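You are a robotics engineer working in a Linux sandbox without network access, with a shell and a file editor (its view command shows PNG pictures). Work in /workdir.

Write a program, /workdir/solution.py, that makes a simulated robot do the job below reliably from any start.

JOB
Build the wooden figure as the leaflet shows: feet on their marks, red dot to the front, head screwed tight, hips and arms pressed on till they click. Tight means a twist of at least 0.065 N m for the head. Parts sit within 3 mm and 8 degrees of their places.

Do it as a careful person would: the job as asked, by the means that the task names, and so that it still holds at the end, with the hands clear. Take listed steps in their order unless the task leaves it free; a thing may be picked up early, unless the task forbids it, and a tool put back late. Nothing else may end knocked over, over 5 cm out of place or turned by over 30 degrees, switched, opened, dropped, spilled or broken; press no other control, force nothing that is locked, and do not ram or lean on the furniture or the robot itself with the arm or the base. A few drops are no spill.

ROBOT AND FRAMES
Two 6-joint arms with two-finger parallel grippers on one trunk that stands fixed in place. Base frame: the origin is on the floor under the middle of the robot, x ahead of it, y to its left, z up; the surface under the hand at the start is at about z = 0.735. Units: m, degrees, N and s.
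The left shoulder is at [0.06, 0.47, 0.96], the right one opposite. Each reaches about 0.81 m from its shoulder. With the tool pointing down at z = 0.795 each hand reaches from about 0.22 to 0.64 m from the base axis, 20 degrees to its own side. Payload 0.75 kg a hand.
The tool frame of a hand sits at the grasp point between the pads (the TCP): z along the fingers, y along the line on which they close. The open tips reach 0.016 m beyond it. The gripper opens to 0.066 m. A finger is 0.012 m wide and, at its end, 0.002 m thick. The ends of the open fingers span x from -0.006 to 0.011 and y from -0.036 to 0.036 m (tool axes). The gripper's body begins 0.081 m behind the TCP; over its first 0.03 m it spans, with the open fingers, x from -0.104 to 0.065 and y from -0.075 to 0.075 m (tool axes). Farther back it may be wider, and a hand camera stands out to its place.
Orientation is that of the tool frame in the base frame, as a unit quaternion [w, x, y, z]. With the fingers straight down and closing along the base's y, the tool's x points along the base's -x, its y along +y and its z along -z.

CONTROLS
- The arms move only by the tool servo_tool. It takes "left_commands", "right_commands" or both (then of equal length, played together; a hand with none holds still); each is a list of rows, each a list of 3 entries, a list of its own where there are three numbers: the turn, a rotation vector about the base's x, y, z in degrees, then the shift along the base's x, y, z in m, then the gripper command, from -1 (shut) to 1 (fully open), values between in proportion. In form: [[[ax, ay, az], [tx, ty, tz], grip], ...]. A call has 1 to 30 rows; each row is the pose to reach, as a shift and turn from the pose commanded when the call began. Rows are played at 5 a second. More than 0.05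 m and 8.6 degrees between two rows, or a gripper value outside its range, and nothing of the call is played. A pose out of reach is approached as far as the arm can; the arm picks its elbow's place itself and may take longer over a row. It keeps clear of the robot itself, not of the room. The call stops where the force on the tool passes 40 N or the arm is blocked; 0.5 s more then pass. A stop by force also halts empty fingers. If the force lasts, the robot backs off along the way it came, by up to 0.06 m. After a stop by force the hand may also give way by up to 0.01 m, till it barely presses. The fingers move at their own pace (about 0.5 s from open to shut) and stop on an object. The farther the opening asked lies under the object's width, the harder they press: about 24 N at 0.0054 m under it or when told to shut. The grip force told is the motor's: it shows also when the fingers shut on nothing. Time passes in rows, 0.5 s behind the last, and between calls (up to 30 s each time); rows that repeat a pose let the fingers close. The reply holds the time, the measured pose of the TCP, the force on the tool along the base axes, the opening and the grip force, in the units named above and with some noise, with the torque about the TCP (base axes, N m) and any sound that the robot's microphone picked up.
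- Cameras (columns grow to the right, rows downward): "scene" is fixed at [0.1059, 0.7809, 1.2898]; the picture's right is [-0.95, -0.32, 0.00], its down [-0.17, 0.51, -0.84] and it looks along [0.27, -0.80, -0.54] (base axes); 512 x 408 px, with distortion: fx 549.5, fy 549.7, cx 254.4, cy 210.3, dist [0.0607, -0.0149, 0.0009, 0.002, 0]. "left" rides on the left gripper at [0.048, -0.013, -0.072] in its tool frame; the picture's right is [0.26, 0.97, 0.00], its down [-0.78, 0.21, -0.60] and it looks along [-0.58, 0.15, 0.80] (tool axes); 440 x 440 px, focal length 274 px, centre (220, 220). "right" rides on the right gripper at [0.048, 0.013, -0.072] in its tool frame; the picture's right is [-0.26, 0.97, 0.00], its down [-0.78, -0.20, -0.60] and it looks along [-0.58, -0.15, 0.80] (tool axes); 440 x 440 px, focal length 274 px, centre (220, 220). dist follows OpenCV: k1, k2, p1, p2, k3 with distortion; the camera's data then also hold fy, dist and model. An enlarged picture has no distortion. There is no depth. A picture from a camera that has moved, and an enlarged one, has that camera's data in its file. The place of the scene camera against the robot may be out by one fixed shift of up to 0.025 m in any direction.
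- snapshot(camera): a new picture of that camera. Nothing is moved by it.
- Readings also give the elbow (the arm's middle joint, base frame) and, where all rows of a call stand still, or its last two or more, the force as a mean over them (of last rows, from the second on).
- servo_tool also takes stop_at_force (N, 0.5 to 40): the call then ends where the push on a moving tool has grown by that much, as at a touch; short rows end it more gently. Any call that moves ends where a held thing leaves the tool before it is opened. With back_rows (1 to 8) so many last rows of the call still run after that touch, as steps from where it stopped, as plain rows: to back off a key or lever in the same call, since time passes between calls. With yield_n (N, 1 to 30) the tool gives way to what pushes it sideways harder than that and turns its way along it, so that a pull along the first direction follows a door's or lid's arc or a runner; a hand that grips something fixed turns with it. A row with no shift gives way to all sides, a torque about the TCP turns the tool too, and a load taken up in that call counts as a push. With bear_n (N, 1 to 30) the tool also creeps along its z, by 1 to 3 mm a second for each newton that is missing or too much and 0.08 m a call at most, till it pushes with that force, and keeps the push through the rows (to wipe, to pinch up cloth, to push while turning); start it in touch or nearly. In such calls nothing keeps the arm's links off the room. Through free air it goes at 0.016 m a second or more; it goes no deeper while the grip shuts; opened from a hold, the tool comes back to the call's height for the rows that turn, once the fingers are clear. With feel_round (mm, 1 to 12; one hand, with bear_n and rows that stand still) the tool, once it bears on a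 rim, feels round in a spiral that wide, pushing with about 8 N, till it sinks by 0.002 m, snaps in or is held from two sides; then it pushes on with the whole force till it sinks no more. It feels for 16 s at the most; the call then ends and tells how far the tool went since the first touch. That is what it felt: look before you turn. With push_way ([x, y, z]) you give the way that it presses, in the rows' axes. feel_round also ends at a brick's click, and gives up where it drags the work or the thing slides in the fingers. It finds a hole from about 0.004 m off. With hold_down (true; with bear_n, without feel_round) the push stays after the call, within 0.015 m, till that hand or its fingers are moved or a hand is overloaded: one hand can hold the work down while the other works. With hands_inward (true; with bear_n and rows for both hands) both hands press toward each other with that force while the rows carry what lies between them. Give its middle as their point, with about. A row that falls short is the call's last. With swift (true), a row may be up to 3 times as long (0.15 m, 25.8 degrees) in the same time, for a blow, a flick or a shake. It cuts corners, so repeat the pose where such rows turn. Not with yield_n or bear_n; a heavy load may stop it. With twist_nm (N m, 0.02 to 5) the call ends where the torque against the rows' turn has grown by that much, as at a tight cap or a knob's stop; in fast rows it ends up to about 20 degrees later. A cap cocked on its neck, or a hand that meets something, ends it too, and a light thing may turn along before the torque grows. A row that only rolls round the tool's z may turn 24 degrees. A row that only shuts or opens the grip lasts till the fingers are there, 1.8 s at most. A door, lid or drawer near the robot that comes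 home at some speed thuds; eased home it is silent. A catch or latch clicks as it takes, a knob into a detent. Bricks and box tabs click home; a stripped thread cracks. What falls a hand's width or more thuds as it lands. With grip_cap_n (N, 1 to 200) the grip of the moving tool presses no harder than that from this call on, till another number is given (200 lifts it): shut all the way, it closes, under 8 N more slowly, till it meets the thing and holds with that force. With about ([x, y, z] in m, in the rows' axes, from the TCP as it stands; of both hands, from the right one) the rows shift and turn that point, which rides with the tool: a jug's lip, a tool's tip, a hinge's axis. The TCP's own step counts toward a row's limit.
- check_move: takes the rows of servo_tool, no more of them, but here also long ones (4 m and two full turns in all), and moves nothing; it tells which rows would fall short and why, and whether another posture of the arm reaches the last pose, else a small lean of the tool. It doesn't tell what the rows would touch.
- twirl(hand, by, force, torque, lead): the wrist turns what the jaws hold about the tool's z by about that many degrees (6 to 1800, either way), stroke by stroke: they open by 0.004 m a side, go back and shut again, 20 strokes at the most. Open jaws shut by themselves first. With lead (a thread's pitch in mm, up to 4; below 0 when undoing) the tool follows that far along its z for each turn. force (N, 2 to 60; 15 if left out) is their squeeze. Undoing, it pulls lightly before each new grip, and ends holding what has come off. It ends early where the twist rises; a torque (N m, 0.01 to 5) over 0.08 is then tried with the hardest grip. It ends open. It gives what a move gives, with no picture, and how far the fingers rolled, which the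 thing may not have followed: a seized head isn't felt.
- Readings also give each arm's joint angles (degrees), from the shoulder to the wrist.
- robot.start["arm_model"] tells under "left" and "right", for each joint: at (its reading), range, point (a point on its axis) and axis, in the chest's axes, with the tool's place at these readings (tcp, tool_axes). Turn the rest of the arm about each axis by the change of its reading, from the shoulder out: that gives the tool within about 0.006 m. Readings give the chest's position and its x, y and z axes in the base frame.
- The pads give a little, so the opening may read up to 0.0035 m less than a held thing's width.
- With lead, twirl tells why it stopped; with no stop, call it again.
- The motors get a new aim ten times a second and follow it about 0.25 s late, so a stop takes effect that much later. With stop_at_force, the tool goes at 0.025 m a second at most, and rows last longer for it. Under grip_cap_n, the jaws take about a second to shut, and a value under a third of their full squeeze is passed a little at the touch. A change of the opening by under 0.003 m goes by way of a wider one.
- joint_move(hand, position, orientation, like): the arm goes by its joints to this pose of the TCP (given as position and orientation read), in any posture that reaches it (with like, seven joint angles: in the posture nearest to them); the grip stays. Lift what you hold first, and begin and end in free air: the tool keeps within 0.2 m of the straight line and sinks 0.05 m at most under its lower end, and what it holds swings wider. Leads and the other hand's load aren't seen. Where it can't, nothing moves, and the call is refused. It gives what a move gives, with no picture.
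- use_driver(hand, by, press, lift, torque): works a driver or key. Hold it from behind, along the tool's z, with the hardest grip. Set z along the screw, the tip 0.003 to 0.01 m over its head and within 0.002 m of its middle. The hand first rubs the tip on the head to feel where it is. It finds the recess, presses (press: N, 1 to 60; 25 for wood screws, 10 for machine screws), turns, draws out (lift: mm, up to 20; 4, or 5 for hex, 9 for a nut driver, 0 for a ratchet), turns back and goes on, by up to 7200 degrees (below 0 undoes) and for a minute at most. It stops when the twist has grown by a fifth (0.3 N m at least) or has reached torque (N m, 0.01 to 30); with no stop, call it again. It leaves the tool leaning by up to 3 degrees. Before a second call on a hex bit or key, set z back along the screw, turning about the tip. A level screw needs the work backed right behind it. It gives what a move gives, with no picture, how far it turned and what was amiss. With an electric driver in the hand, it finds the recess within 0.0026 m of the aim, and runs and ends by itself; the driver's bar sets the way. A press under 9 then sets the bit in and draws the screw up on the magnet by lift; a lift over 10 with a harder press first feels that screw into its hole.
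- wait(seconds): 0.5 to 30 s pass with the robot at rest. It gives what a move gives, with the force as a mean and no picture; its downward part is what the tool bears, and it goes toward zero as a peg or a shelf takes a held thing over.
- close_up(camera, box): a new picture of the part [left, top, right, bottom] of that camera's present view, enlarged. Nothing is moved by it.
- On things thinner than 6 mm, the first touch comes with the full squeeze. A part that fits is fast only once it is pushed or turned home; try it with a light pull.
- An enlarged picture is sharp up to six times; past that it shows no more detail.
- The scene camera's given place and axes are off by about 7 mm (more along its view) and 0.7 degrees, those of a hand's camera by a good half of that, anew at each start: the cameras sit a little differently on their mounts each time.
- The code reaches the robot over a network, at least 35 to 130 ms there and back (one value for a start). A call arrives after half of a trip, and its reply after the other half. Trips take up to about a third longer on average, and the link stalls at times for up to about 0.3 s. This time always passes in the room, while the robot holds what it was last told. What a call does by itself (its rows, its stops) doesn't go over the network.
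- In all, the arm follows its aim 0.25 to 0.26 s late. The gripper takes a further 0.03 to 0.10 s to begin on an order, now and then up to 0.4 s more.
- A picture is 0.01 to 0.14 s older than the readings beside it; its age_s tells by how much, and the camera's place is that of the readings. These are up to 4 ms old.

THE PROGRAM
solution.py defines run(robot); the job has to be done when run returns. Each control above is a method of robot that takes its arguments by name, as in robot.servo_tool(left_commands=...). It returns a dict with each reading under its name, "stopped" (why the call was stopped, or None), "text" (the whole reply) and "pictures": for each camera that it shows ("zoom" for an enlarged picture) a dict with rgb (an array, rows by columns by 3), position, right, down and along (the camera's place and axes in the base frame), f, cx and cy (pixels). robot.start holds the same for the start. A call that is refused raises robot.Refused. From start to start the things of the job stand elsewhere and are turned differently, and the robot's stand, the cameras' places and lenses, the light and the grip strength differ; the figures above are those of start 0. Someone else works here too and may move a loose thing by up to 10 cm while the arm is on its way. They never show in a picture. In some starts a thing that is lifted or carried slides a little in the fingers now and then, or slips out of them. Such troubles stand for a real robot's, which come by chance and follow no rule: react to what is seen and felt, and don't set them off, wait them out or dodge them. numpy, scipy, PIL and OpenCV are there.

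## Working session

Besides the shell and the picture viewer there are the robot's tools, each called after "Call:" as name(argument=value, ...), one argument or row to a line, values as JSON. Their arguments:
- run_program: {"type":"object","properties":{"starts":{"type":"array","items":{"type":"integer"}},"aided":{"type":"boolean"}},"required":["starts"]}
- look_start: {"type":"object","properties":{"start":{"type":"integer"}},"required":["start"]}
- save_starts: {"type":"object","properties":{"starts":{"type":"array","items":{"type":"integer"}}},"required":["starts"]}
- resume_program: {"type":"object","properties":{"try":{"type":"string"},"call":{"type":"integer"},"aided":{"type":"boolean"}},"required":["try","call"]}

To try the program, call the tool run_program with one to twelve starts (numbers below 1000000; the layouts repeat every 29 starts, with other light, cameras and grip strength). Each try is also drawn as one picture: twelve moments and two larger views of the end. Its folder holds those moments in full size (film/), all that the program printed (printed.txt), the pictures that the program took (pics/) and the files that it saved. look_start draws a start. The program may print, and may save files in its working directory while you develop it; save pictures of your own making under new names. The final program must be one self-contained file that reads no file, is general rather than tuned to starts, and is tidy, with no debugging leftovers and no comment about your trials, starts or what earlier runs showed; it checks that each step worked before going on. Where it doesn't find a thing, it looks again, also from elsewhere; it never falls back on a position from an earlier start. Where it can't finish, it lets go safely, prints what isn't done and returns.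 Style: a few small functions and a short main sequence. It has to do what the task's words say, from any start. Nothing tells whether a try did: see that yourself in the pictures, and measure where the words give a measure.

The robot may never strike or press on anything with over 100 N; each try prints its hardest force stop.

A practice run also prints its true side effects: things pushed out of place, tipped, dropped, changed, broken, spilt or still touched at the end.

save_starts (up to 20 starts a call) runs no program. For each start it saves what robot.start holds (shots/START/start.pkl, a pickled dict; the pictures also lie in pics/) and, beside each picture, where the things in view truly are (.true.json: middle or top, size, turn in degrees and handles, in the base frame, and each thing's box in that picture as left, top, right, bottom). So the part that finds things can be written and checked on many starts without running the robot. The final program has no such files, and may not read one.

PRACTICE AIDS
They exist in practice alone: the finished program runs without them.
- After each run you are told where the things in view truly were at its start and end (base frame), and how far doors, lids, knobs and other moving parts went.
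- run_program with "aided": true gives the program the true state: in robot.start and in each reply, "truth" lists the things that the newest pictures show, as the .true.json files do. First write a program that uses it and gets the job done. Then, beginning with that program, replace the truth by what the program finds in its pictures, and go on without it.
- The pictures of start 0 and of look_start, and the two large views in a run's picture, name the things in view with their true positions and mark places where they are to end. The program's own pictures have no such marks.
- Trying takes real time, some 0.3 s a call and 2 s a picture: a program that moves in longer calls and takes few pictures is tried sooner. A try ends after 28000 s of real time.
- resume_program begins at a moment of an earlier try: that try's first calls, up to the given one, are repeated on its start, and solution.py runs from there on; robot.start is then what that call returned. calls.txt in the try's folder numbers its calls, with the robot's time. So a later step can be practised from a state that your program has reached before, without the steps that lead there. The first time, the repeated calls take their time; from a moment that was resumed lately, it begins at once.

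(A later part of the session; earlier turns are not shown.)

```bash
cd /workdir; cat src/c_vision.py src/d_hand.py
```

```text
# ---------------------------------------------------------------- fitting shapes to pictures

TABLE_TINT = np.array([-0.52, 0.005])


def tints(rgb):
    """Warmth and greenness of colours, both independent of the brightness."""
    r, g, b = np.moveaxis(np.log(rgb + 6.0), -1, 0)
    return np.stack([r - b, g - (r + b) / 2], -1)


def soft(x):
    return np.clip(0.5 + x, 0, 1)


def colour_classes(rgb, cast):
    """How much each colour looks like each material, from 0 to 1."""
    warmth, green = np.moveaxis(tints(rgb) - cast, -1, 0)
    light = rgb.max(-1)
    glare, burnt = np.clip((light - 130) / 90, 0, 1), np.clip((light - 240) / 12, 0, 1)
    warm = soft((warmth - 0.2 + 0.2 * glare + 0.15 * burnt) / 0.15) * soft((light - 18) / 12)
    red, cloth = soft((-0.1 - green) / 0.05), soft((green - 0.1 * warmth - 0.15 - 0.03 * burnt) / 0.04)
    yellow = soft((green - 0.022 - 0.025 * abs(warmth) - 0.03 * burnt) / 0.025)
    brown = np.maximum(warm, soft((warmth + 0.08) / 0.1) * soft((light - 70) / 30)) * (1 - yellow) * (1 - red) * (1 - burnt)
    blue = soft((-0.36 - warmth) / 0.12) * soft((light - 24) / 15)
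    return {"warm": np.maximum(warm * (1 - burnt * (1 - yellow)), brown), "wood": warm * yellow * (1 - cloth), "brown": brown,
            "red": warm * red, "cloth": warm * cloth, "paper": (1 - warm * yellow) * (1 - brown) * (1 - blue) * soft((light - 130) / 40),
            "shade": soft((warmth + 0.17) / 0.2) * soft((green - 0.02) / 0.05),
            "blue": blue, "black": soft((70 - light) / 40)}


def colour_cast(rgb):
    """How far the table's blue, the bluest thing in a wide picture, is off in it."""
    tint = tints(cv2.GaussianBlur(rgb.astype(np.float32), (0, 0), 1.5))[rgb.max(-1) > 0.5 * np.percentile(rgb, 90)]
    return np.median(tint[tint[:, 0] < np.percentile(tint[:, 0], 6) + 0.12], 0) - TABLE_TINT


class View:
    """A picture with its lens, its camera's pose and colour cast, and the grippers as they stood."""

    def __init__(self, picture, camera, cast, fingers, other_hand):
        self.rgb = np.ascontiguousarray(picture["rgb"])
        self.f, self.centre = picture["f"], np.array([picture["cx"], picture["cy"]]) - 0.5
        self.size = np.array(self.rgb.shape[1::-1])
        self.camera, self.cast, self.fingers, self.other_hand = camera, cast, fingers, other_hand

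    def pixels(self, points):
        return self.project(apply(inv(self.camera), points))

    def bodies(self, things, camera=None):
        """The (shape, pose) of the things and then of the grippers, in the camera's frame."""
        seen = inv(self.camera if camera is None else camera)
        return [(shape, seen @ T) for shape, T in things + self.other_hand] + self.fingers

    def project(self, X):
        return X[..., :2] / np.maximum(X[..., 2:], 0.004) * self.f + self.centre

    def ray(self, uv):
        return unit(np.append((uv - self.centre) / self.f, np.ones(np.shape(uv)[:-1] + (1,)), -1))

    def shows(self, uv, border=2):
        return ((uv > border) & (uv < self.size - 1 - border)).all(-1)

    @cached_property
    def masked(self):
        """The pixels that the grippers cover."""
        mask = np.zeros(self.size[::-1], np.uint8)
        for shape, T in self.bodies([]):
            for X in (apply(T, lump.points) for lump in shape):
                if X[:, 2].max() > 0.01 and (X[:, 2].min() > 0 or norm(X, axis=1).min() < 0.08):
                    paint(mask, self.project(X))
        return cv2.dilate(mask, np.ones((5, 5), np.uint8)) > 0

    def classes(self, *names):
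        """Layers that tell how much each pixel looks like each of these materials."""
        look = colour_classes(cv2.GaussianBlur(self.rgb.astype(np.float32), (0, 0), 0.7), self.cast.astype(np.float32))
        return np.stack([look[name] * ~self.masked for name in names], -1)

    @cached_property
    def layers(self):
        return (100 * self.classes("wood", "blue", "brown", "paper", "cloth")).astype(np.uint8)

    @cached_property
    def woodenness(self):
        """From 100 where a pixel shows wood, or shade close to it, to -100 where it shows something else."""
        layers = self.classes("wood", "blue", "brown", "paper", "cloth")
        near = cv2.dilate(layers[..., 0], np.ones((int(0.07 * self.f) | 1,) * 2, np.uint8)) * ~self.masked
        shade = near * np.maximum(1 - layers.sum(2), 0)
        return np.clip(layers @ [100, -100, -100, -70, -70] + 70 * shade, -100, 100).astype(np.int8)

    def sees(self, point):
        uv = self.pixels(point)
        return self.shows(uv, 0.03 * self.f) and not self.masked[int(uv[1]), int(uv[0])]


def sample(image, uv, border=cv2.BORDER_CONSTANT):
    return cv2.remap(image, uv.astype(np.float32), None, cv2.INTER_LINEAR, borderMode=border)


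def paint(image, uv, value=1):
    """Fills the convex hull of the points."""
    cv2.fillConvexPoly(image, cv2.convexHull(np.rint(np.clip(uv, -9000, 9000) * 8).astype(np.int32)), value, shift=3)


def outline(view, lump, T, spacing):
    """Points of a lump that lie on its outline in the picture, with the outward normals there."""
    uv = view.project(apply(T, lump.points))
    first = cv2.convexHull(uv.astype(np.float32), returnPoints=False)[:, 0]
    second = np.roll(first, -1)
    side = uv[second] - uv[first]
    length = norm(side, axis=1) + 1e-9
    run = np.cumsum(length)
    at = np.arange(spacing / 2, run[-1], max(spacing, run[-1] / 400))
    k = np.searchsorted(run, at)
    back = ((run[k] - at) / length[k])[:, None]
    return lump.points[first[k]] * back + lump.points[second[k]] * (1 - back), unit(side[k, ::-1] * [1, -1])


def hidden(X, lump, T):
    """Which points (camera frame) lie behind a lump at the pose T."""
    normals = lump.planes[:, :3] @ T[:3, :3].T
    start, rate = lump.planes[:, 3] - normals @ T[:3, 3] - 0.0004, X @ normals.T
    t = -start / np.where(abs(rate) < 1e-9, 1e-9, rate)
    enter, leave = np.where(rate < 0, t, 0).max(1), np.where(rate > 0, t, 9).min(1)
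    return (enter < leave) & (enter < 1)


def visible_edges(view, bodies, spacing):
    """Rows of (body, material, point, normal) for the outlines that nothing hides or blends with."""
    cover = {kind: np.zeros(view.size[::-1], np.uint8) for kind in MATERIALS}
    lumps = []
    for index, (shape, T) in enumerate(bodies):
        for lump in shape:
            X = apply(T, lump.points)
            uv = view.project(X)
            if X[:, 2].max() > 0.01 and (uv.max(0) > 0).all() and (uv.min(0) < view.size).all():
                paint(cover[lump.kind], uv)
                lumps.append((index, lump, T))
    rows = [np.zeros((0, 7))]
    for index, lump, T in lumps:
        if lump.traced:
            points, normals = outline(view, lump, T, spacing)
            X = apply(T, points)
            uv = view.project(X)
            keep = view.shows(uv, 4)
            x, y = np.clip(np.rint(uv + 3 * normals), 0, view.size - 1).astype(int).T
            for kind in MATERIALS[lump.kind]:
                keep &= cover[kind][y, x] == 0
            for _, other, To in lumps:
                if other.kind == "black" != lump.kind and keep.any():
                    keep[keep] = ~hidden(X[keep], other, To)
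            label = np.tile([index, list(MATERIALS).index(lump.kind)], (keep.sum(), 1))
            rows.append(np.c_[label, points[keep], normals[keep]])
    return np.vstack(rows)


def find_edges(view, uv, normals, kinds, reach):
    """Offsets along the normals to the edges that best suit the materials, and how clear these are."""
    step = max(0.5, reach / 14)
    s = np.arange(-17, 18) * step + 0.0
    s = np.r_[s[0] - np.arange(5, 0, -1) * step, s, s[-1] + np.arange(1, 6) * step]
    rgb = sample(view.rgb, uv[:, None] + s[:, None] * normals[:, None], cv2.BORDER_REPLICATE).astype(np.float32)
    rgb = cv2.GaussianBlur(rgb, (7, 1), max(0.6 / step, 0.6), sigmaY=1e-3)
    root = np.sqrt(rgb + 4)
    slope = np.gradient(root, axis=1) / min(step, 1.0)
    contrast, rise = norm(slope, axis=2), slope.sum(2) / 1.7
    hue = norm(np.gradient(tints(rgb + 8) * [7, 22], axis=1), axis=2) / min(step, 1.0) + 0.35 * contrast
    wide = max(1, round(2 / step))
    look = colour_classes(rgb, view.cast)
    inner, outer = (lambda a: np.roll(a, wide, 1)), (lambda a: np.roll(a, -wide, 1))
    wooden = np.maximum(inner(0.2 * look["warm"] + 0.8 * look["wood"]), inner(look["shade"]) * outer(look["blue"]))
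    pale = root.min(2)
    score = np.choose(kinds[:, None], [
        hue * wooden * (1 - 0.8 * outer(look["wood"])),
        hue * inner(look["warm"]) * (1 - outer(look["warm"])),
        (0.4 * contrast + 0.25 * hue) * (1 - 0.8 * inner(np.maximum(look["blue"], look["wood"]))),
        np.maximum(rise, 0) * inner(look["black"]),
        0.5 * (pale - np.maximum(np.roll(pale, 2 * wide, 1), np.roll(pale, -2 * wide, 1))),
    ])
    k = (score * np.exp(-0.5 * (s / reach) ** 2) * (abs(s) <= 1.22 * reach)).argmax(1)
    sharp = np.choose(kinds[:, None], [contrast + 0.3 * hue] * 3 + [contrast, pale])
    n, k = np.arange(len(k)), np.clip(k, 3, len(s) - 4)
    clear = score[n, k]
    for _ in range(2):
        k = k + np.argmax([sharp[n, k - 1], sharp[n, k], sharp[n, k + 1]], 0) - 1
    a, b, c = sharp[n, k - 1], sharp[n, k], sharp[n, k + 1]
    return s[k] + step * np.clip(0.5 * (a - c) / np.minimum(a - 2 * b + c, -1e-6), -1, 1), soft((clear - 0.3) / 0.3)


Fit = namedtuple("Fit", "x information support")


def fit(views, scene, sigma, reaches, start=None):
    """Finds the parameters x under which the outlines of scene(x) lie on the edges in the pictures.

    scene(x) lists, for each view, its (shape, pose in the camera's frame); sigma is the spread of
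    each parameter about 0, and reaches are the search ranges (m) of the successive rounds.
    support[view][body] counts the outline points that found their edge, and all that are in sight.
    """
    sigma = np.asarray(sigma, float)
    x = np.zeros(len(sigma)) if start is None else np.array(start, float)
    for reach in reaches:
        now, moved = scene(x), [scene(x + step) for step in np.eye(len(x)) * 1e-6]
        rates, misses, trusts, scales, owners = [], [], [], [], []
        for v, view in enumerate(views):
            rows = visible_edges(view, now[v], 7)
            if not len(rows):
                continue
            body, kinds, normals = rows[:, 0].astype(int), rows[:, 1].astype(int), rows[:, 5:]
            points = np.c_[rows[:, 2:5], np.ones(len(rows))]
            poses = np.array([T for _, T in now[v]])
            X = np.einsum("nij,nj->ni", poses[body], points)[:, :3]
            pixel = np.median(X[:, 2]) / view.f
            pixels = np.clip(reach / pixel, 2.5, 70)
            miss, trust = find_edges(view, view.project(X), normals, kinds, pixels)
            pull = np.c_[normals, -(normals * X[:, :2]).sum(1) / X[:, 2]] * view.f / X[:, 2:]
            change = (np.array([[T for _, T in m[v]] for m in moved]) - poses)[:, :, :3].reshape(len(x), -1, 12) * 1e6
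            noise = 1.0 + 0.0003 / pixel
            rates.append(np.einsum("knp,np->nk", change[:, body], (pull[:, :, None] * points[:, None]).reshape(-1, 12))
                         / noise)
            misses.append(miss / noise)
            trusts.append(trust * np.where(kinds == 2, 0.5, 1))
            scales.append(np.full(len(miss), max(pixels / 4, 0.4 + 0.0001 / pixel) / noise))
            owners.append(np.c_[np.full(len(miss), v), body])
        support = [np.zeros((len(bodies), 2)) for bodies in now]
        if not rates:
            return Fit(x, np.diag(sigma**-2), support)
        J, miss, trust, scale = (np.concatenate(a) for a in (rates, misses, trusts, scales))
        step = np.zeros(len(x))
        for widen in (3, 2, 1.4, 1, 1):
            weight = trust / (1 + ((miss - J @ step) / (scale * widen)) ** 2) ** 2
            information = (J.T * weight) @ J + np.diag(sigma**-2)
            step = np.linalg.solve(information, J.T @ (weight * miss) - x / sigma**2)
        x = x + step
    for (v, body), good in zip(np.vstack(owners), (abs(miss - J @ step) < 0.65) & (trust > 0.2)):
        support[v][body] += good, 1
    return Fit(x, information, support)


# ---------------------------------------------------------------- the robot

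FULL_OPENING = 0.066
BACKLASH = rad([0.15, 0.65, 0.3, 0.05, 0.05, 0.05])
PLAIN_FINGERS = [untraced(finger) for finger in FINGERS]


class Trouble(Exception):
    """A step has not worked, but another attempt may."""


class Rig:
    """The robot with its two hands, its newest readings and the number of clicks it has heard."""

    def __init__(self, robot):
        self.robot, self.readings, self.clicks = robot, dict(robot.start), 0
        self.hands = [Hand(self, side) for side in SIDE]

    def call(self, control, **arguments):
        try:
            reply = getattr(self.robot, control)(**arguments)
        except self.robot.Refused as refusal:
            raise Trouble(f"{control} was refused: {refusal}")
        self.readings.update(reply)
        self.clicks += bool(re.search("heard:.*(snap|click)", reply["text"]))
        return reply


class Hand:
    """One arm. Poses are true ones: the readings corrected by the calibration."""

    def __init__(self, rig, side):
        self.rig, self.side = rig, side
        self.offsets, self.stand, self.mount = np.zeros(6), np.eye(4), camera_mount(side)
        self.cast, self.lag, self.grip = np.array([0.1, 0.0]), np.zeros(6), 1.0
        self.held, self.hold, self.command = None, None, self.reading

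    def read(self, name):
        return self.rig.readings[f"{self.side}_{name}"]

    @property
    def other(self):
        return self.rig.hands[self is self.rig.hands[0]]

    @property
    def opening(self):
        return self.read("grip_width")

    @property
    def reading(self):
        T = shift(*self.read("position"))
        T[:3, :3] = Rotation.from_quat(np.roll(self.read("orientation"), -1)).as_matrix()
        return T

    @property
    def q(self):
        return joints(self.side, self.reading)[0]

    @property
    def tool(self):
        return self.tool_at(self.q)

    def tool_at(self, q):
        return self.stand @ links(self.side, q + self.offsets)[2]

    def solve(self, T):
        return joints(self.side, inv(self.stand) @ T, self.offsets)

    def rows(self, aims):
        """Rows of servo_tool that lead from the present joint angles through the aims."""
        lead = wrap(joints(self.side, self.command)[0] - self.q)
        return [gap(self.command, T) for T in links(self.side, np.asarray(aims) + lead)[2]]

    def servo(self, rows, **options):
        commands = [[deg(row[:3]).tolist(), row[3:].tolist(), self.grip] for row in rows]
        reply = self.rig.call("servo_tool", **{self.side + "_commands": commands}, **options)
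        self.command = self.reading if reply["stopped"] else nudge(self.command, rows[-1])
        return reply

    def take_command(self):
        """Commands the pose that is read, so that the commanded pose is known from here on."""
        self.command = self.reading
        self.rig.call("joint_move", hand=self.side, position=list(self.read("position")),
                      orientation=list(self.read("orientation")), like=list(self.read("joint angles")))

    def roll(self, angle, step, **options):
        """Turns the last joint alone by the angle, so many degrees a row."""
        angles = np.linspace(0, angle, int(abs(angle) / rad(step)) + 2)[1:]
        return self.servo([np.r_[self.command[:3, 2] * a, 0, 0, 0] for a in np.r_[angles, angle, angle]], **options)

    def spaced(self, corners, step, angle):
        """Joint angles along straight joint moves through the corners, in steps of limited size."""
        path = []
        for a, b in itertools.pairwise(corners):
            T = links(self.side, np.linspace(a, b, 7))[2]
            far = norm(np.diff(T[:, :3, 3], axis=0), axis=1).max() * 6 / step
            wide = max(norm(turn_of(T[1:] @ inv(T[:-1])), axis=1).max() * 6, abs(b - a).max() / 1.5) / rad(angle)
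            path += list(np.linspace(a, b, int(max(far, wide)) + 2)[1:])

    def play(self, path, touching=False):
        """Follows joint angles, leading each joint by the play that its friction causes."""
        while len(path):
            part, path = path[:24], path[24:]
            start, lag, aims = self.q, self.lag, [self.q]
            for q, step in zip(part, np.diff(np.vstack([start, part]), axis=0)):
                lag = np.clip(lag + 5 * step, -BACKLASH, BACKLASH)
                aims.append(q + lag - self.lag)
            aims = self.spaced(aims, 0.046, 8)[:29]
            reply = self.servo(self.rows(np.vstack([aims, aims[-1]])))
            self.lag = self.lag + aims[-1] - self.q
            if not touching or reply["stopped"]:
                self.lag = np.clip(self.lag, -BACKLASH, BACKLASH)
            if reply["stopped"]:
                raise Trouble(f"the {self.side} hand was stopped: {reply['stopped']}")

    def line(self, goal, step=0.012, touching=False):
        """Moves the tool straight to a pose."""
        start = self.tool
        way = gap(start, goal)
        count = int(max(norm(way[3:]) / step, norm(way[:3]) / (8 * step))) + 1
        path, room = self.solve(np.array([nudge(start, way * k / count) for k in range(1, count + 1)]))
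        if room.min() < -rad(4) or abs(np.diff(np.vstack([self.q, path]), axis=0)).max() > 1:
            raise Trouble(f"the {self.side} hand cannot reach that far")
        self.play(path, touching)

    def settle(self, goal, within=0.001, attempts=4):
        """Repeats small corrections till the tool rests near the pose; gives the distance that is left."""
        for attempt in range(attempts + 1):
            miss = gap(self.tool, goal)
            miss = np.hypot(norm(miss[3:]), 0.05 * norm(miss[:3]))
            if miss < within or attempt == attempts:
                return miss
            self.line(goal)

    def open_to(self, width, **options):
        self.grip = float(np.clip(2 * width / FULL_OPENING - 1, -1, 1))
        self.servo(np.zeros((4, 6)), **options)

    def gripper(self, T, fingers=PLAIN_FINGERS):
        """The (shape, pose) of the fingers of this hand with its tool at T."""
        return [(shape, T @ shift(0, s * self.opening / 2, 0)) for shape, s in zip(fingers, (1, -1))]

    def look(self, point=None, radius=0.0):
        """A picture of the whole view, or one enlarged to the ball of that radius about a point."""
        if point is None:
            reply = self.rig.call("snapshot", camera=self.side)
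        else:
            X = apply(inv(self.tool @ self.mount), point)
            half = float(np.clip(274 * radius / max(X[2], 0.01), 37, 220))
            u, v = np.clip(220 + 274 * X[:2] / max(X[2], 0.01), half, 440 - half).tolist()
            reply = self.rig.call("close_up", camera=self.side, box=[u - half, v - half, u + half, v + half])
        picture = next(iter(reply["pictures"].values()))
        camera = self.tool @ self.mount
        if point is None:
            self.cast = colour_cast(picture["rgb"])
        other = self.other.gripper(self.other.tool, FINGERS) + [(GRIPPER_BODY, self.other.tool)]
        return View(picture, camera, self.cast, self.gripper(inv(self.mount)), other)

    def aimed(self, point, turns, distance, dip=0.0):
        """Tool poses with the given turns whose camera sees the point so many degrees off the fingertips."""
        sight = np.stack([0 * dip, -np.sin(rad(dip)), np.cos(rad(dip))], -1) * np.asarray(distance)[..., None]
        return placed(turns, point - (turns[..., :3, :3] @ apply(self.mount, sight)[..., None])[..., 0])
```

```bash
cd /workdir; cat src/e_world.py src/f_calibrate.py
```

```text
# ---------------------------------------------------------------- the table top, and moving clear of it

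def gripper_balls():
    """Balls (x, y, z, radius, side of the finger that carries it) which fill a shut gripper, in m."""
    balls = []
    for z, s in itertools.product((14.5, 11, 6, 0, -8, -18, -30, -45, -60), (1, -1)):
        t = (16 - z) / 42
        r = max(1.5, 1.2 + 7.3 * t)
        balls += [(x, s * (0.7 + 11.7 * t), z, r, s) for x in np.linspace(0.8 * r - 1.3 - 15.5 * t, 8.9 + 9.2 * t - 0.8 * r, 3)]
    balls += [(x, y, -94, 14, 0) for x in (-18, 18) for y in np.linspace(-65, 65, 8)]
    balls += [(0, y, -112, 30, 0) for y in (-48, -20, 20, 48)]
    balls += [(x, 0, -119, 34, 0) for x in (-80, -50)] + [(50, y, -84, 19, 0) for y in (-13, 13)]
    balls += [(0, 0, z, 46, 0) for z in (-130, -165, -200)]
    return np.array(balls) * [0.001, 0.001, 0.001, 0.001, 1]


STAND = (0.177, 0.826)
BALLS = gripper_balls()
BALL_SKIN = unit(ball(1)[::3])


def arm_balls(hand, q, opening):
    """Centres and radii of balls that fill the gripper and the forearm at the joint angles q (n x 6)."""
    elbow, wrist, tool = (hand.stand @ T for T in links(hand.side, q + hand.offsets))
    centres = apply(tool, BALLS[:, :3] + np.outer(BALLS[:, 4], [0, opening / 2, 0]))
    forearm = np.linspace(wrist[:, :3, 3], elbow[:, :3, 3], 6, axis=1)[:, 1:]
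    return np.concatenate([centres, forearm], 1), np.r_[BALLS[:, 3], [0.045] * 5]


class Thing:
    def __init__(self, name, pose):
        self.name, self.pose, self.shape = name, pose, SHAPES[name]

    @property
    def skin(self):
        return apply(self.pose, skin_of(self.shape))

    @property
    def middle(self):
        points = self.skin
        return (points.min(0) + points.max(0)) / 2


class Room:
    """What a hand has to keep clear of: points of things, the table and the robot's own stand."""

    def __init__(self, points):
        self.tree = cKDTree(np.vstack(points + [[0, 0, 0]]))

    def distance(self, points, limit=0.08, lift=0.0):
        near = np.minimum(self.tree.query(points, distance_upper_bound=limit)[0], limit)
        stand = norm(np.maximum(points[..., ::2] - STAND, 0), axis=-1)
        column = np.hypot(norm(abs(points[..., :2]) - [0.06, 0.47], axis=-1), np.maximum(points[..., 2] - 0.97, 0))
        floor = points[..., 2] - TABLE
        return np.min([near, floor + lift * (floor > 0.0019), stand, column - 0.06], 0)

    def clearance(self, hand, q, opening, load=None, lift=0.0):
        """The least gap at each of the joint angles q; load holds points that ride on the tool."""
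        centres, radii = arm_balls(hand, q, opening)
        small = radii < 0.0125
        gaps = [(self.distance(centres[:, small], 0.04, lift) - radii[small]).min(1),
                (self.distance(centres[:, ~small], 0.078) - radii[~small] - 0.003).min(1)]
        if load is not None:
            gaps.append(self.distance(apply(hand.tool_at(q), load), 0.03).min(1))
        return np.min(gaps, 0)


def arm_skin(hand, q, opening, margin=0.012):
    centres, radii = arm_balls(hand, np.reshape(q, (-1, 6)), opening)
    return thinned((centres[:, :, None] + (radii[:, None, None] + margin) * BALL_SKIN).reshape(-1, 3), 0.008)


# A part, what it goes onto, its place in the figure (mm), and how far it slides down from the tip that it meets.
Step = namedtuple("Step", "name support place slide")
STEPS = [Step("shin", "base", (13, 0, 0), 123.5), Step("shin", "base", (-13, 0, 0), 123.5),
         Step("thigh", "base", (13, 0, 56), 67.5), Step("thigh", "base", (-13, 0, 56), 67.5),
         Step("hips", "base", (0, 0, 112), 11.5), Step("waist", "hips", (0, 0, 140), 75),
         Step("chest", "hips", (0, 0, 154), 61), Step("neck", "hips", (0, 0, 196), 19), Step("head", "hips", (0, 0, 207), 8),
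         Step("hanging arm", "chest", (36, 0, 188), 9.6), Step("waving arm", "chest", (-36, 0, 188), 9.6)]
SLACK = np.array([0.006, 0.006, 0.035, 0.0004, 0.0004, 0.0004, 0.008, 0.008, 0.06, 0.0003, 0.0003, 0.0004])


def frames_of(base, slack):
    """The figure's frame as the base, the hips and the chest carry it, given the slack of the last two."""
    hips = base @ shift(0, 0, 0.118) @ twist(slack[:6]) @ shift(0, 0, -0.118)
    return {"base": base, "hips": hips, "chest": hips @ shift(0, 0, 0.175) @ twist(slack[6:]) @ shift(0, 0, -0.175)}


def ceiling():
    """Points above all that may be on the table, with the leaflet at its back."""
    x, y = grid(np.arange(0.2, 0.8, 0.012), np.arange(-0.4, 0.6, 0.012))
    return np.c_[x, y, np.clip(0.88 + 1.6 * (x - 0.5) + 0.9 * np.maximum(-0.2 - y, 0), 0.88, 1.02)]


class World:
    """The base's pose, the steps that are done on it, the loose parts, and points of everything else."""

    def __init__(self):
        self.base, self.slack, self.done, self.loose = None, np.zeros(12), [], []
        self.fixed, self.ground, self.clicks, self.setbacks = ceiling(), None, 0, 0

    def bodies(self, base, slack):
        """The (shape, pose) of the base and the parts on it; the neck has too much play to be traced."""
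        frames = frames_of(base, slack)
        return [(SHAPES["base"], base)] + [
            ((BACKGROUND if step.name == "neck" else SHAPES)[step.name],
             frames.get(step.name, frames[step.support]) @ shift(*np.array(step.place) / 1000)) for step in self.done]

    @property
    def figure(self):
        if self.base is None:
            return []
        names = ["base"] + [step.name for step in self.done]
        return [Thing(name, pose) for name, (_, pose) in zip(names, self.bodies(self.base, self.slack))]

    def built_shape(self):
        """The lumps of the parts on the base, in the base's frame."""
        return [Lump(apply(pose, lump.points) * 1000, lump.kind, lump.traced)
                for shape, pose in self.bodies(np.eye(4), self.slack)[1:] for lump in shape]

    def seat(self, step):
        return frames_of(self.base, self.slack)[step.support] @ shift(*np.array(step.place) / 1000)

    def tip(self, step):
        return apply(self.seat(step), UP * (step.slide - 8.6 * step.name.endswith("arm")) / 1000)

    def holds(self, name, pose):
        """Whether a part at this pose is on the rod, spine or peg where the next step wants it."""
        step = STEPS[len(self.done)]
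        if self.base is None or name != step.name:
            return False
        offset = apply(inv(self.seat(step)), pose[:3, 3])
        return norm(offset[:2]) < 0.004 and -0.006 < offset[2] < step.slide / 1000 - 0.002

    def room(self, without=(), hand=None):
        """The obstacles but for some things; with a hand, its other hand is one of them."""
        points = [self.fixed] + [thing.skin for thing in self.figure + self.loose if thing not in without]
        return Room(points + ([arm_skin(hand.other, hand.other.q, hand.other.opening)] if hand else []))

    def background(self, without=()):
        return [(BACKGROUND[thing.name], thing.pose) for thing in self.figure + self.loose if thing not in without]


def level(base):
    """The base's pose as it stands flat on the table."""
    return shift(*base[:2, 3], DISC) @ spin(2, heading(base[:, 0]))


def load_of(thing, hold):
    """Sparse points of a thing in the frame of the tool that holds it."""
    return thinned(apply(hold, skin_of(thing.shape)), 0.007)


def home(hand):
    """A pose high up at the side, from which the camera overlooks the middle of the table."""
    return placed(tool_turn(78 * SIDE[hand.side], -3), [0.28, -0.36 * SIDE[hand.side], 1.08])


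def detours(hand, T):
    """Joint angles of poses above the pose T, behind it, nearer to the shoulder, and up and aside."""
    inward = unit((shoulder(hand.side) - T[:3, 3]) * [1, 1, 0])
    ways = [height * UP - back * T[:3, 2] + near * inward for height, back, near in [
        (0.05, 0, 0), (0.02, 0.05, 0), (0.11, 0, 0), (0, 0.12, 0), (0.08, 0.04, 0.04), (0.18, 0, 0.03), (0.24, 0, 0.08)]]
    q, room = hand.solve(placed(T, T[:3, 3] + np.vstack([ways, rings([(0.05, 0.05), (0.15, 0.08)], count=6)])))
    return list(q[room > 0])


def route(hand, room, start, goal, opening, load=None):
    """The shortest of a few joint paths that keeps a margin, save near its ends, or None."""
    ends, rest = np.array([start, goal]), hand.solve(home(hand))[0]
    at_ends, places = room.clearance(hand, ends, opening, load), hand.tool_at(ends)[:, :3, 3]
    checked = {}

    def clear(a, b, margin):
        key = a.tobytes() + b.tobytes()
        if key not in checked:
            q = hand.spaced([a, b], 0.014, 5)
            away = norm(hand.tool_at(q)[:, None, :3, 3] - places, axis=2)
            gaps = room.clearance(hand, q, opening, load)
            checked[key] = gaps[gaps <= (np.minimum(at_ends, 0.012) - 0.002 + 0.2 * away).min(1)].min(initial=1)
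        return checked[key] > margin

    for margin in (0.02, 0.009, 0.003):
        if clear(start, goal, margin):
            return hand.spaced([start, goal], 0.028, 6)
        first, last = ([q] + [d for d in detours(hand, hand.tool_at(q)) if clear(q, d, margin)] for q in ends)
        choices = [[a, *middle, b] for a in first for b in last for middle in ([], [rest], [(a + b + rest) / 3])]
        choices.sort(key=lambda c: (abs(np.diff([start, *c, goal], axis=0)) * [3, 3, 2, 1, 1, 0.7]).max(1).sum())
        for corners in choices:
            if all(clear(a, b, margin) for a, b in itertools.pairwise(corners)):
                return hand.spaced([start, *corners, goal], 0.028, 6)


def travel(world, hand, goal, within=0.004):
    """Takes a hand to a pose along a free path; the other hand makes way where it has to."""
    q, reach = hand.solve(goal)
    if reach < -rad(3):
        raise Trouble(f"a place is out of the {hand.side} hand's reach")
    if norm(gap(hand.tool, goal) * [0.05, 0.05, 0.05, 1, 1, 1]) < within:
        return
    load = load_of(hand.held, hand.hold) if hand.held else None
    path = route(hand, world.room([hand.held], hand), hand.q, q, hand.opening, load)
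    if path is None and not hand.other.held and abs(goal - home(hand)).max() > 0:
        travel_home(world, hand.other)
        path = route(hand, world.room([hand.held], hand), hand.q, q, hand.opening, load)
    if path is None:
        raise Trouble(f"there is no free path for the {hand.side} hand")
    hand.play(path)
    if hand.settle(goal, within) > within + 0.008:
        raise Trouble(f"the {hand.side} hand did not get to its place")


def travel_home(world, hand):
    travel(world, hand, home(hand), 0.025)


# ---------------------------------------------------------------- finding the base and calibrating the arms on it

def plane(low, high, cell, height):
    """The places of a level grid's cells; rows run along x and columns along y."""
    x, y = np.mgrid[low[0]:high[0]:cell, low[1]:high[1]:cell]
    return np.stack([x, y, 0 * x + height], -1)


def best_match(image, places, pattern, yaws):
    """The score and the level pose at which a square pattern agrees best with an image of the places."""
    found = []
    for yaw in yaws:
        turn = cv2.getRotationMatrix2D(((len(pattern) - 1) / 2,) * 2, float(yaw), 1)
        kernel = cv2.warpAffine(pattern.astype(np.float32), turn, pattern.shape)
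        score = cv2.filter2D(image.astype(np.float32), -1, kernel, borderType=cv2.BORDER_CONSTANT)
        found.append((score.max(), placed(spin(2, rad(yaw)), places.reshape(-1, 3)[score.argmax()])))
    return max(found, key=lambda f: f[0])


def disc_candidates(view):
    """Places on the table where the picture shows something like a brown disc, best first."""
    places = plane((0.06, -0.31), (0.78, 0.41), 0.004, DISC - 0.006)
    brown = 0.4 + sample(view.classes("brown")[..., 0] - np.float32(0.4) * ~view.masked, view.pixels(places))
    r = np.hypot(*np.mgrid[-21:22, -21:22]) * 4
    inside, around = r < 54, (r > 70) & (r < 82)
    score = cv2.filter2D(brown, -1, inside / inside.sum() - 0.7 * around / around.sum())
    peaks = (score == cv2.dilate(score, np.ones((21, 21), np.uint8))) & (score > 0.35)
    return places[peaks][np.argsort(-score[peaks])[:4]] + 0.006 * UP


def marks_pose(view, centre):
    """The level pose of the base near the centre that best explains the white marks, up to a half turn."""
    pale = view.rgb.min(2).astype(np.float32)
    lines = cv2.morphologyEx(np.log(pale + 10), cv2.MORPH_TOPHAT, np.ones((9, 9), np.uint8))
    lines = np.minimum(lines, 0.6) * cv2.blur(view.classes("brown"), (13, 13))
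    places, pattern = plane(centre - 0.06, centre + 0.06, 0.001, DISC), np.zeros((71, 71), np.float32)
    marks = skin_of(SHAPES["base"][:2]).reshape(2, -1, 3) - [0, 0.0091, 0]
    cv2.polylines(pattern, np.rint(marks[..., 1::-1] * 1000 + 35).astype(np.int32), True, 1)
    pattern = cv2.GaussianBlur(pattern, (0, 0), 1.0) - cv2.GaussianBlur(pattern, (0, 0), 4.0)
    return best_match(sample(cv2.GaussianBlur(lines, (0, 0), 1.5), view.pixels(places)), places, pattern, range(0, 180, 6))[1]


def sight_base(view, centre, built):
    """The base's pose as one picture shows it, with the information of that fit; None if it is not there."""
    marks, best = marks_pose(view, centre), (0.0, None)
    for turn in (0, np.pi):
        guess = marks @ spin(2, turn) @ shift(0, -0.0091, 0)
        for shape, reaches in ((SHAPES["base"][:4] + untraced(built), [0.005, 0.004, 0.003, 0.002]),
                               (SHAPES["base"] + built, [0.004, 0.003, 0.001, 0.0005])):
            result = fit([view], lambda x: [view.bodies([(shape, nudge(guess, x))])], [0.08] * 3 + [0.01] * 3, reaches)
            guess = nudge(guess, result.x)
        good, total = result.support[0][0]
        if total > 80 and good / total > max(best[0], 0.6):
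            best = good / total, (guess, result.information)
    return best[1]


def find_base(world, hand, expected=None):
    """Searches the hand's present view for the base; gives its pose and the information of the fit."""
    centres = [] if expected is None else [expected]
    for search in range(2):
        for centre in centres:
            sighting = sight_base(hand.look(centre + 0.035 * UP, 0.105), centre, world.built_shape())
            if sighting:
                return sighting
        centres = [] if search else disc_candidates(hand.look())


def confirm_base(world, hand):
    """Makes sure from afar that the base has not been moved."""
    found = find_base(world, hand, world.base[:3, 3])
    if found and (norm(gap(world.base, found[0])[3:5]) > 0.015 or abs(found[0][:3, 0] @ world.base[:3, 1]) > 0.17):
        raise Trouble("the base has been moved")


def calibrate_camera(hand):
    """Finds how the camera sits on the gripper from the outline of the open fingers."""
    view = hand.look()
    nominal = camera_mount(hand.side)
    result = fit([view], lambda x: [hand.gripper(inv(nudge(nominal, x)), FINGERS)], [0.008] * 3 + [0.005] * 3,
                 [0.01, 0.008, 0.006, 0.004, 0.003, 0.002, 0.001, 0.0005])
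    hand.mount = nudge(nominal, result.x)
    return hand.mount, np.linalg.cholesky(result.information).T


Sighting = namedtuple("Sighting", "hand q seen weights epoch")
ERROR_SPREAD = np.r_[rad([1.5, 1.2, 1.0, 3.5, 3.0, 3.5]), [0.002] * 2, 0.0001, [0.002] * 3]


def fit_arms(hands, mounts, sightings):
    """Adjusts joint offsets, stands and camera mounts to the sightings; gives base poses and misfits."""
    epochs = sorted({s.epoch for s in sightings})
    last = {s.epoch: s.hand.tool_at(s.q) @ s.hand.mount @ s.seen for s in sightings}
    flat = {e: level(T) for e, T in last.items()}

    def adopt(x):
        for hand, (mount, _), errors in zip(hands, mounts, x[:36].reshape(2, 18)):
            known = errors[:12] * ERROR_SPREAD
            hand.offsets, hand.mount = known[:6], nudge(mount, errors[12:] * 0.003)
            hand.stand = nudge(shift(*shoulder(hand.side)), known[6:]) @ shift(*-shoulder(hand.side))
        return {e: nudge(flat[e], np.array([0, 0, *p, 0]) * 0.01) for e, p in zip(epochs, x[36:].reshape(-1, 3))}

    def misfits(bases):
        return np.array([s.weights @ gap(bases[s.epoch], s.hand.tool_at(s.q) @ s.hand.mount @ s.seen) for s in sightings])

    def residuals(x):
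        errors = x[:36].reshape(2, 18)
        cameras = [0.7 * weights @ e[12:] * 0.003 for (_, weights), e in zip(mounts, errors)]
        return np.r_[misfits(adopt(x)).ravel(), errors[:, :12].ravel(), np.ravel(cameras)]

    bases = adopt(least_squares(residuals, np.zeros(36 + 3 * len(epochs)), loss="soft_l1", f_scale=2, max_nfev=12).x)
    return bases[epochs[-1]], norm(misfits(bases), axis=1)


def sighting_of(hand, found, epoch):
    pose, information = found
    spread = 2 * inv(information) + np.diag(np.r_[rad([0.2] * 3), [0.0006] * 3] ** 2)
    return Sighting(hand, hand.q, inv(hand.tool @ hand.mount) @ pose, np.linalg.cholesky(inv(spread)).T, epoch)


def varied_views(world, hand, point, count):
    """Poses that see a point with the arm in postures as different as may be, in a handy order."""
    azimuth, lean, roll, distance, dip = grid(heading(point - shoulder(hand.side)) * 180 / np.pi + np.array([-45, 0, 45]),
                                              (-25, -5, 15, 32), (-65, 0, 65), (0.25, 0.32), (6, 18))
    poses = hand.aimed(point, tool_turn(azimuth, lean, roll), distance, dip)
    q, reach = hand.solve(poses)
    good = (reach > rad(10)) & (world.room([], hand).clearance(hand, q, FULL_OPENING) > 0.025)
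    poses, q, chosen = poses[good], q[good] * [2, 2, 2, 1, 1.5, 0.7], []
    while len(chosen) < min(count, len(q)):
        others = q[chosen] if chosen else q.mean(0)[None]
        chosen.append(norm(q[:, None] - others, axis=2).min(1).argmax())
    return poses[sorted(chosen, key=lambda k: q[k, 5])]


def search_base(world, hands):
    """Looks over the table from one place after another till the base is seen."""
    for x, y, hand in [(x, y, hand) for x, y in ((0.4, 0.05), (0.3, 0.0), (0.5, 0.1), (0.4, 0.2), (0.4, -0.1)) for hand in hands]:
        pose = hand.aimed(np.array([x, y, TABLE]), tool_turn(35 * SIDE[hand.side], 5), 0.37, 10.0)
        if hand.solve(pose)[1] > 0:
            travel(world, hand, pose, 0.02)
            found = find_base(world, hand)
            if found:
                return hand, found
            travel_home(world, hand)
    raise Trouble("the base is nowhere to be seen")


def calibrate(world, hands):
    """Learns each arm's errors by looking at the base from many sides."""
    for hand in hands:
        hand.take_command()
    mounts = [calibrate_camera(hand) for hand in hands]
    first, found = search_base(world, hands)
    sightings = [sighting_of(first, found, 0)]
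    base, _ = fit_arms(hands, mounts, sightings)
    for hand in (first, first.other):
        travel_home(world, hand.other)
        for pose in varied_views(world, hand, base[:3, 3] + 0.02 * UP, 7):
            travel(world, hand, pose, 0.02)
            found = find_base(world, hand, base[:3, 3])
            if found:
                sightings.append(sighting_of(hand, found, sightings[-1].epoch))
                base, misfits = fit_arms(hands, mounts, sightings)
                if misfits.max() > 9:
                    sightings[-1] = sightings[-1]._replace(epoch=sightings[-1].epoch + 1)
                    base, misfits = fit_arms(hands, mounts, sightings)
    if min(sum(s.hand is hand for s in sightings) for hand in hands) < 4:
        raise Trouble("the base was seen too seldom to calibrate the arms")
    world.base = base
```

```bash
cd /workdir; cat src/g_survey.py src/g_xidentify.py
```

```text
# ---------------------------------------------------------------- surveying the table

CELL = 0.003
MAP = plane((0.15, -0.45), (0.9, 0.7), CELL, TABLE)


def covering_views(world, hands, points, count):
    """(hand, pose, points shown from a new side) for views that show the points from as many sides as may be."""
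    options, sights = [], []
    for hand in hands:
        azimuth, lean, roll, distance = RANDOM.uniform((-40, -30, -50, 0.22), (130, 30, 50, 0.34), (1500, 4)).T
        poses = hand.aimed(RANDOM.choice(points, 1500), tool_turn(azimuth * SIDE[hand.side], lean, roll), distance, 14.0)
        q, reach = hand.solve(poses)
        poses, q = poses[reach > rad(10)], q[reach > rad(10)]
        poses = poses[world.room().clearance(hand, q, FULL_OPENING) > 0.025]
        eyes, X = (poses @ hand.mount)[:, None, :3, 3] - points, apply(inv(poses @ hand.mount), points)
        u, v = X[..., 0] / X[..., 2], X[..., 1] / X[..., 2]
        shown = (X[..., 2] > 0) & (abs(u) < np.clip(0.36 - 0.25 * v, 0, 0.7) + 0.4 * (v < -0.2)) & (abs(v) < 0.68)
        over_stand = -eyes[..., 0] * (STAND[1] - points[:, 2]) < eyes[..., 2] * (points[:, 0] - STAND[0])
        worth = shown * over_stand * np.minimum(0.35 / norm(X, axis=2), 1) ** 2
        options += [(hand, pose) for pose in poses]
        sights.append(np.dstack([unit(eyes), worth]).astype(np.float32))
    sights, chosen = np.concatenate(sights), []
    novelty, seen = np.ones(sights.shape[:2]), np.zeros(len(points))
    while len(chosen) < min(count, len(options)) and seen.min() < 4.5:
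        k = (sights[..., 3] * novelty / (1 + seen) ** 2).sum(1).argmax()
        new = (sights[k, :, 3] * novelty[k] > 0.3) & (seen < 4.5)
        novelty[:, new] = np.minimum(novelty, norm(sights[..., :3] - sights[k, :, :3], axis=2) / 0.7)[:, new]
        seen += sights[k, :, 3] * new
        chosen.append((*options[k], points[new]))
    return sorted(chosen, key=lambda option: (option[0].side, option[0].solve(option[1])[0][5]))


def visit(world, posts):
    """Takes the hands to their posts one after the other, and yields each hand and its points there."""
    for hand, pose, points in posts:
        travel_home(world, hand.other)
        if hand.opening < FULL_OPENING - 0.003:
            hand.open_to(FULL_OPENING)
        travel(world, hand, pose, 0.02)
        yield hand, points


def votes(views, places):
    """In how many views each place looks like wood, table, board, paper and cloth."""
    return np.moveaxis(sum(sample(view.layers, view.pixels(places)) / np.float32(100) for view in views), -1, 0)


def rectangle(half, x, y):
    """A pattern in the map's cells that fills the ranges x and y."""
    u, v = np.mgrid[-half:half + 1, -half:half + 1] * CELL
    return soft(np.minimum(u - x[0], x[1] - u) / CELL) * soft(np.minimum(v - y[0], y[1] - v) / CELL)


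def under(points):
    """The cells of the map under the convex hull of the points."""
    mask = np.zeros(MAP.shape[:2], np.uint8)
    paint(mask, (points - MAP[0, 0])[:, 1::-1] / CELL)
    return mask > 0


def map_table(world, views):
    """Finds the leaflet, the boards and the cloth, and with them the height of the ground on which parts can be."""
    wood, blue, brown, paper, cloth = votes(views, MAP)
    pattern = rectangle(80, (-0.015, 0.03), (-0.225, 0.225)) - 2 * rectangle(80, (0, 0.03), (-0.21, 0.21))
    leaflet = best_match((blue - paper) / (blue + paper + brown + 1), MAP, pattern, range(-90, 91))[1]
    covered = under(apply(leaflet, LEAFLET.points)) | ndimage.binary_closing(cloth > 0.7 + 4 * (blue + brown) + wood, iterations=5)
    table = ndimage.binary_opening(blue > 1 + paper, iterations=6)
    disc, ground = under(apply(world.base, SHAPES["base"][3].points)), np.full(table.shape, TABLE)
    points, places = [thinned(apply(leaflet, LEAFLET.skin), 0.005)], MAP + (BOARD - TABLE) * UP
    _, blue, brown, paper, _ = votes(views, places)
    for shape in BOARDS:
        a, b, _ = shape[0].points.max(0)
        pattern = 2 * rectangle(45, (-a, a), (-b, b)) - rectangle(45, (-a - 0.02, a + 0.02), (-b - 0.02, b + 0.02))
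        pose = best_match((brown - blue) / (brown + blue + paper + 1) * (ground == TABLE) * ~disc, places, pattern,
                          deg(heading(leaflet[:, 0])) + np.arange(-135, -45, 2))[1]
        ground[under(apply(pose, shape[0].points))] = BOARD
        points.append(apply(pose, skin_of(shape)))
    for places in (MAP[::2, ::2] + height * UP for height in np.arange(0.004, 0.085, 0.007)):
        _, blue, brown, paper, cloth = votes(views, places)
        points.append(places[cloth > 0.7 + 4 * (blue + brown + paper)])
    free = ndimage.binary_erosion(under(MAP[table | disc | (ground > TABLE)]) & ~covered, iterations=2)
    world.fixed, world.ground = np.vstack(points), np.where(free, ground, np.nan)


def wooden_spots(world, views):
    """The places on the ground at which something wooden rests that is not yet known."""
    ground = np.where(under(apply(world.base, SHAPES["base"][3].points)), DISC, np.nan_to_num(world.ground))
    places, found = np.dstack([MAP[..., :2], ground]), np.zeros(ground.shape, bool)
    known = cKDTree(np.vstack([thing.skin for thing in world.figure[1:] + world.loose] + [[0, 0, 0]]))
    for height in (0.006, 0.022, 0.036):
        wood, blue, brown, paper, cloth = votes(views, places + height * UP)
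        wooden = (wood > 1.7 + 2 * blue + brown + 0.5 * (paper + cloth)) & np.isfinite(world.ground)
        wooden[wooden] = known.query(places[wooden] + height * UP)[0] > 0.008 + 0.4 * height
        found |= ndimage.binary_opening(wooden, np.ones((2, 2)))
    labels, count = ndimage.label(ndimage.binary_dilation(found, iterations=2), np.ones((3, 3)))
    spots = []
    for group in (found & (labels == k + 1) for k in range(count)):
        cores, count = ndimage.label(ndimage.binary_erosion(group, iterations=3))
        spots += [places[cells].mean(0) for cells in ([cores == k + 1 for k in range(count)] if count > 1 else [group])]
    return np.reshape(spots, (-1, 3))


# ---------------------------------------------------------------- telling which part rests where, and how

COMPASS = np.float32(rings([(0, 1)], count=16)[:, :2])


@cache
def key_points(name):
    """The middle of a part's wood, and about it: its outermost points, points all over it, and points on its metal."""
    wood, metal = (np.vstack([lump.skin for lump in SHAPES[name] if lump.kind == kind] + [np.zeros((0, 3))])
                   for kind in ("wood", "metal"))
    groups = thinned(wood[(wood @ ball(1).T).argmax(0)], 0.002), thinned(wood, 0.012), thinned(metal, 0.012)
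    return wood.mean(0), *(np.float32(points - wood.mean(0)) for points in groups)


def likeness(images, name, poses):
    """How well a part with its middle at each of the poses explains the wood and the thin things in the pictures."""
    score = 0
    for view, wood, thin, blur in images:
        corners, skin, metal = (view.project(apply(np.float32(inv(view.camera) @ poses), points)) for points in key_points(name)[1:])
        rim = np.take_along_axis(corners, (COMPASS @ np.float32(corners).transpose(0, 2, 1)).argmax(2)[..., None], 1)
        score += (sample(wood, rim - blur * COMPASS) - sample(wood, rim + blur * COMPASS)).mean(1) + 0.5 * sample(wood, skin).mean(1)
        score += sample(thin, metal).mean(1) if metal.size else 0
    return score


def guesses(views, spot, names):
    """For each kind of part the pose at a spot that looks likeliest, bred from random ones."""
    scales, stages = [view.f / norm(view.camera[:3, 3] - spot) for view in views], []
    thins = [soft(cv2.absdiff(view.rgb, cv2.medianBlur(view.rgb, int(0.016 * scale) | 1)).max(2) / 25 - 0.8) * ~view.masked
             for view, scale in zip(views, scales)]
    for size, keep in ((0.004, 40), (0.003, 30), (0.002, 20), (0.0015, 12), (0.001, 8), (0.001, 1)):
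        stages.append((size, keep, [(view, *(cv2.GaussianBlur(np.float32(image), (0, 0), size * scale)
                                             for image in (view.woodenness / 100, thin)), size * scale)
                                    for view, thin, scale in zip(views, thins, scales)]))
    for name in names:
        middle, corners, _, metal = key_points(name)
        tilt = RANDOM.choice([0, 20, 40, 60, 90, 90, 90, 180], 1000)
        poses = spin(2, RANDOM.uniform(0, 7, 1000)) @ spin(0, rad(tilt)) @ spin(2, RANDOM.integers(0, 12, 1000) * np.pi / 6)
        lift = np.outer(-apply(poses, corners)[..., 2].min(1), UP)
        poses = placed(poses, spot + lift + RANDOM.normal(0, [0.004, 0.004, 0], (1000, 3)))
        for size, keep, images in stages:
            best = poses[np.argsort(-likeness(images, name, poses))[:keep]]
            steps = RANDOM.normal(0, [size / 4 / np.vstack([corners, metal]).std()] * 3 + [size / 2] * 3, (240, 6))
            poses = np.array([*best, *map(nudge, itertools.cycle(best), steps)])
        yield Thing(name, best[0] @ shift(*-middle))


def pivoted(thing, turn):
    """The same part, turned about the middle of its wood; the turn is given in its own axes."""
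    middle = shift(*key_points(thing.name)[0])
    return Thing(thing.name, thing.pose @ middle @ turn @ inv(middle))


def flipped(thing, axis):
    return pivoted(thing, spin(axis, np.pi))


def explained(views, thing):
    """The area of wood, less that of other things, which a part covers in the pictures."""
    total = 0.0
    for view in views:
        mask = np.zeros(view.size[::-1], np.uint8)
        for lump in thing.shape:
            if lump.kind == "wood":
                paint(mask, view.pixels(apply(thing.pose, lump.points)))
        total += view.woodenness[mask > 0].sum() * (norm(view.camera[:3, 3] - thing.middle) / view.f) ** 2
    return total


def share(support):
    """The share of an outline that was found in the pictures."""
    good, total = np.sum(support, 0)
    return good / max(total, 25)


def refine(world, views, thing, spread, reaches):
    """Fits a part's pose to pictures, which may each be shifted a little; gives the share of its outline found."""
    centre, around = shift(*thing.middle), world.background([thing])

    def moved(x):
        return nudge(centre, x) @ inv(centre) @ thing.pose

    def scene(x):
        things = [(thing.shape, moved(x))] + around
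        return [view.bodies(things, view.camera @ shift(*slip, 0)) for view, slip in zip(views, x[6:].reshape(-1, 2))]

    result = fit(views, scene, np.r_[spread, [0.001 if views[1:] else 1e-6] * 2 * len(views)], reaches)
    thing.pose = moved(result.x)
    return share([support[0] for support in result.support])


def dot_evidence(views, chest):
    """Above 0 where the pictures show the red dot on the chest's front, below 0 where they show that it is not."""
    patch, seen = apply(chest.pose, box((-0.002, 0, 0.002), (0.0145,), (0.0245, 0.0267, 0.029))), [0.0]
    for view in views:
        if unit(view.camera[:3, 3] - patch[4]) @ chest.pose[:3, 1] > 0.3 and view.sees(patch[4]):
            seen.append(sample(view.classes("red", "wood"), view.pixels(patch[None])).mean((0, 1)) @ [3, -1])
    return sum(seen)


def dot_balance(views, chest):
    return dot_evidence(views, chest) - dot_evidence(views, flipped(chest, 2))


def rested(world, thing):
    """The part stood exactly upright on the ground, if it is nearly so."""
    if thing.name in ("waist", "neck") and thing.pose[2, 2] < 0:
        thing = flipped(thing, 0)
    floor = min((TABLE, BOARD, DISC), key=lambda height: abs(height - thing.pose[2, 3]))
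    if thing.pose[2, 2] > np.cos(rad(4 if thing.name in ("shin", "thigh", "hips") else 7)) and abs(floor - thing.pose[2, 3]) < 0.004:
        thing.pose = shift(*thing.pose[:2, 3], floor) @ spin(2, heading(thing.pose[:, 0]))
    return thing


def identify(world, views, spot, names):
    """The part that suits a spot best, and the share of its outline that is found."""
    found = {}

    def trial(thing):
        if max(found.values(), default=0) < 0.68:
            found[thing] = refine(world, views, thing, [0.15] * 3 + [0.004] * 3, [0.006, 0.004, 0.003, 0.002, 0.001, 0.0007])

    for guess in sorted(guesses(views, spot, names), key=lambda thing: -explained(views, thing))[:3]:
        for axis in {"head": [0], "thigh": [0], "hips": [0], "chest": [0, 1]}.get(guess.name, []):
            trial(flipped(guess, axis))
        trial(guess)
    for _ in range(10 * (max(found.values()) > 0.15)):
        thing = max(found, key=found.get)
        trial(pivoted(thing, twist(np.r_[RANDOM.normal(0, 0.011 / np.ptp(thing.skin, axis=0).max(), 3), 0, 0, 0])))
    thing, score = max(found.items(), key=lambda item: item[1])
    if thing.name == "chest":
        evidence = dot_balance(views, thing)
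        thing, score = thing if evidence > 0 else flipped(thing, 2), score * (abs(evidence) > 0.6)
    return rested(world, thing), score


def close_views(views, spot):
    """One picture from each of the places that show a spot best."""
    views = sorted((view for view in views if view.sees(spot + 0.01 * UP)), key=lambda view: norm(view.pixels(spot + 0.025 * UP) - view.size / 2))
    return [view for k, view in enumerate(views) if all(norm(view.camera - other.camera) > 0.01 for other in views[:k])][:6]


def missing_parts(world):
    names = [step.name for step in STEPS[len(world.done):]]
    for thing in world.loose:
        names.remove(thing.name)
    return names


def adopt_parts(world, views, spots):
    """Adds to the loose parts those missing ones that the pictures show at the spots."""
    names = sorted(set(missing_parts(world)))
    found = [identify(world, shown, spot, names) for spot in spots if len(shown := close_views(views, spot)) > 1]
    for thing, score in sorted(found, key=lambda f: -f[1]):
        apart = all(np.median(cKDTree(other.skin).query(thing.skin)[0]) > 0.006 for other in world.loose)
        if score > (0.33 if thing.name == "chest" else 0.45) and apart and thing.name in missing_parts(world):
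            world.loose.append(thing)


def survey(world, hands):
    """Finds the things on the table and every part that is not yet on the figure."""
    wide, close = [], []
    for attempt in range(4):
        if attempt != 1:
            world.fixed = ceiling()
            area = plane((0.2, -0.32), (0.67, 0.43), 0.04, TABLE).reshape(-1, 3)
            wide += [hand.look() for hand, _ in visit(world, covering_views(world, hands, area, 6 if attempt else 11))]
        map_table(world, wide)
        spots, fixed = wooden_spots(world, wide), world.fixed
        world.fixed = np.vstack([fixed] + [spots + height * UP for height in np.arange(0, 0.11, 0.01)])
        for hand, points in visit(world, covering_views(world, hands, spots + 0.025 * UP, 12) if len(spots) else []):
            wide.append(hand.look())
            close += [hand.look(point, 0.06) for point in points]
        adopt_parts(world, close, spots)
        if not missing_parts(world):
            return map_table(world, wide)
    raise Trouble(f"these parts are nowhere to be seen: {', '.join(missing_parts(world))}")


def inspect(world, hands):
    """Finds the figure anew, and the next step's part too if that is already on it."""
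    step, sightings, views = STEPS[len(world.done)], [], []
    world.fixed, world.loose = ceiling(), []
    afar = next(filter(None, (find_base(world, hand, world.base[:3, 3]) for hand in hands)), None)
    world.base = level((afar or search_base(world, hands)[1])[0])
    world.loose = [Thing(step.name, world.seat(step))]
    points = np.array([world.base[:3, 3], world.loose[0].middle])
    for hand, _ in visit(world, covering_views(world, hands, points, 5)):
        sightings += [found[0] for found in [find_base(world, hand, points[0])] if found]
        views.append(hand.look(points[1], 0.075))
    if sightings:
        world.base = level(min(sightings, key=lambda a: sum(norm(a - b) for b in sightings)))
    world.loose, turns = [], spin(2, rad(np.arange(0, 360, {"shin": 20, "chest": 90}.get(step.name, 360))))
    found = {thing: refine(world, views, thing, [0.01, 0.01, 0.2, 0.001, 0.001, 0.004], [0.005, 0.003, 0.002, 0.001, 0.0007])
             for height in (0.002, 0.041)[:1 + (step.name == "chest")]
             for thing in (Thing(step.name, raised(world.seat(step) @ turn, height)) for turn in turns)}
    thing = max(found, key=lambda thing: found[thing] + 0.05 * (step.name == "chest") * dot_balance(views, thing))
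    if found[thing] > 0.4 and explained(views, thing) > 0:
        world.loose = [thing]
```

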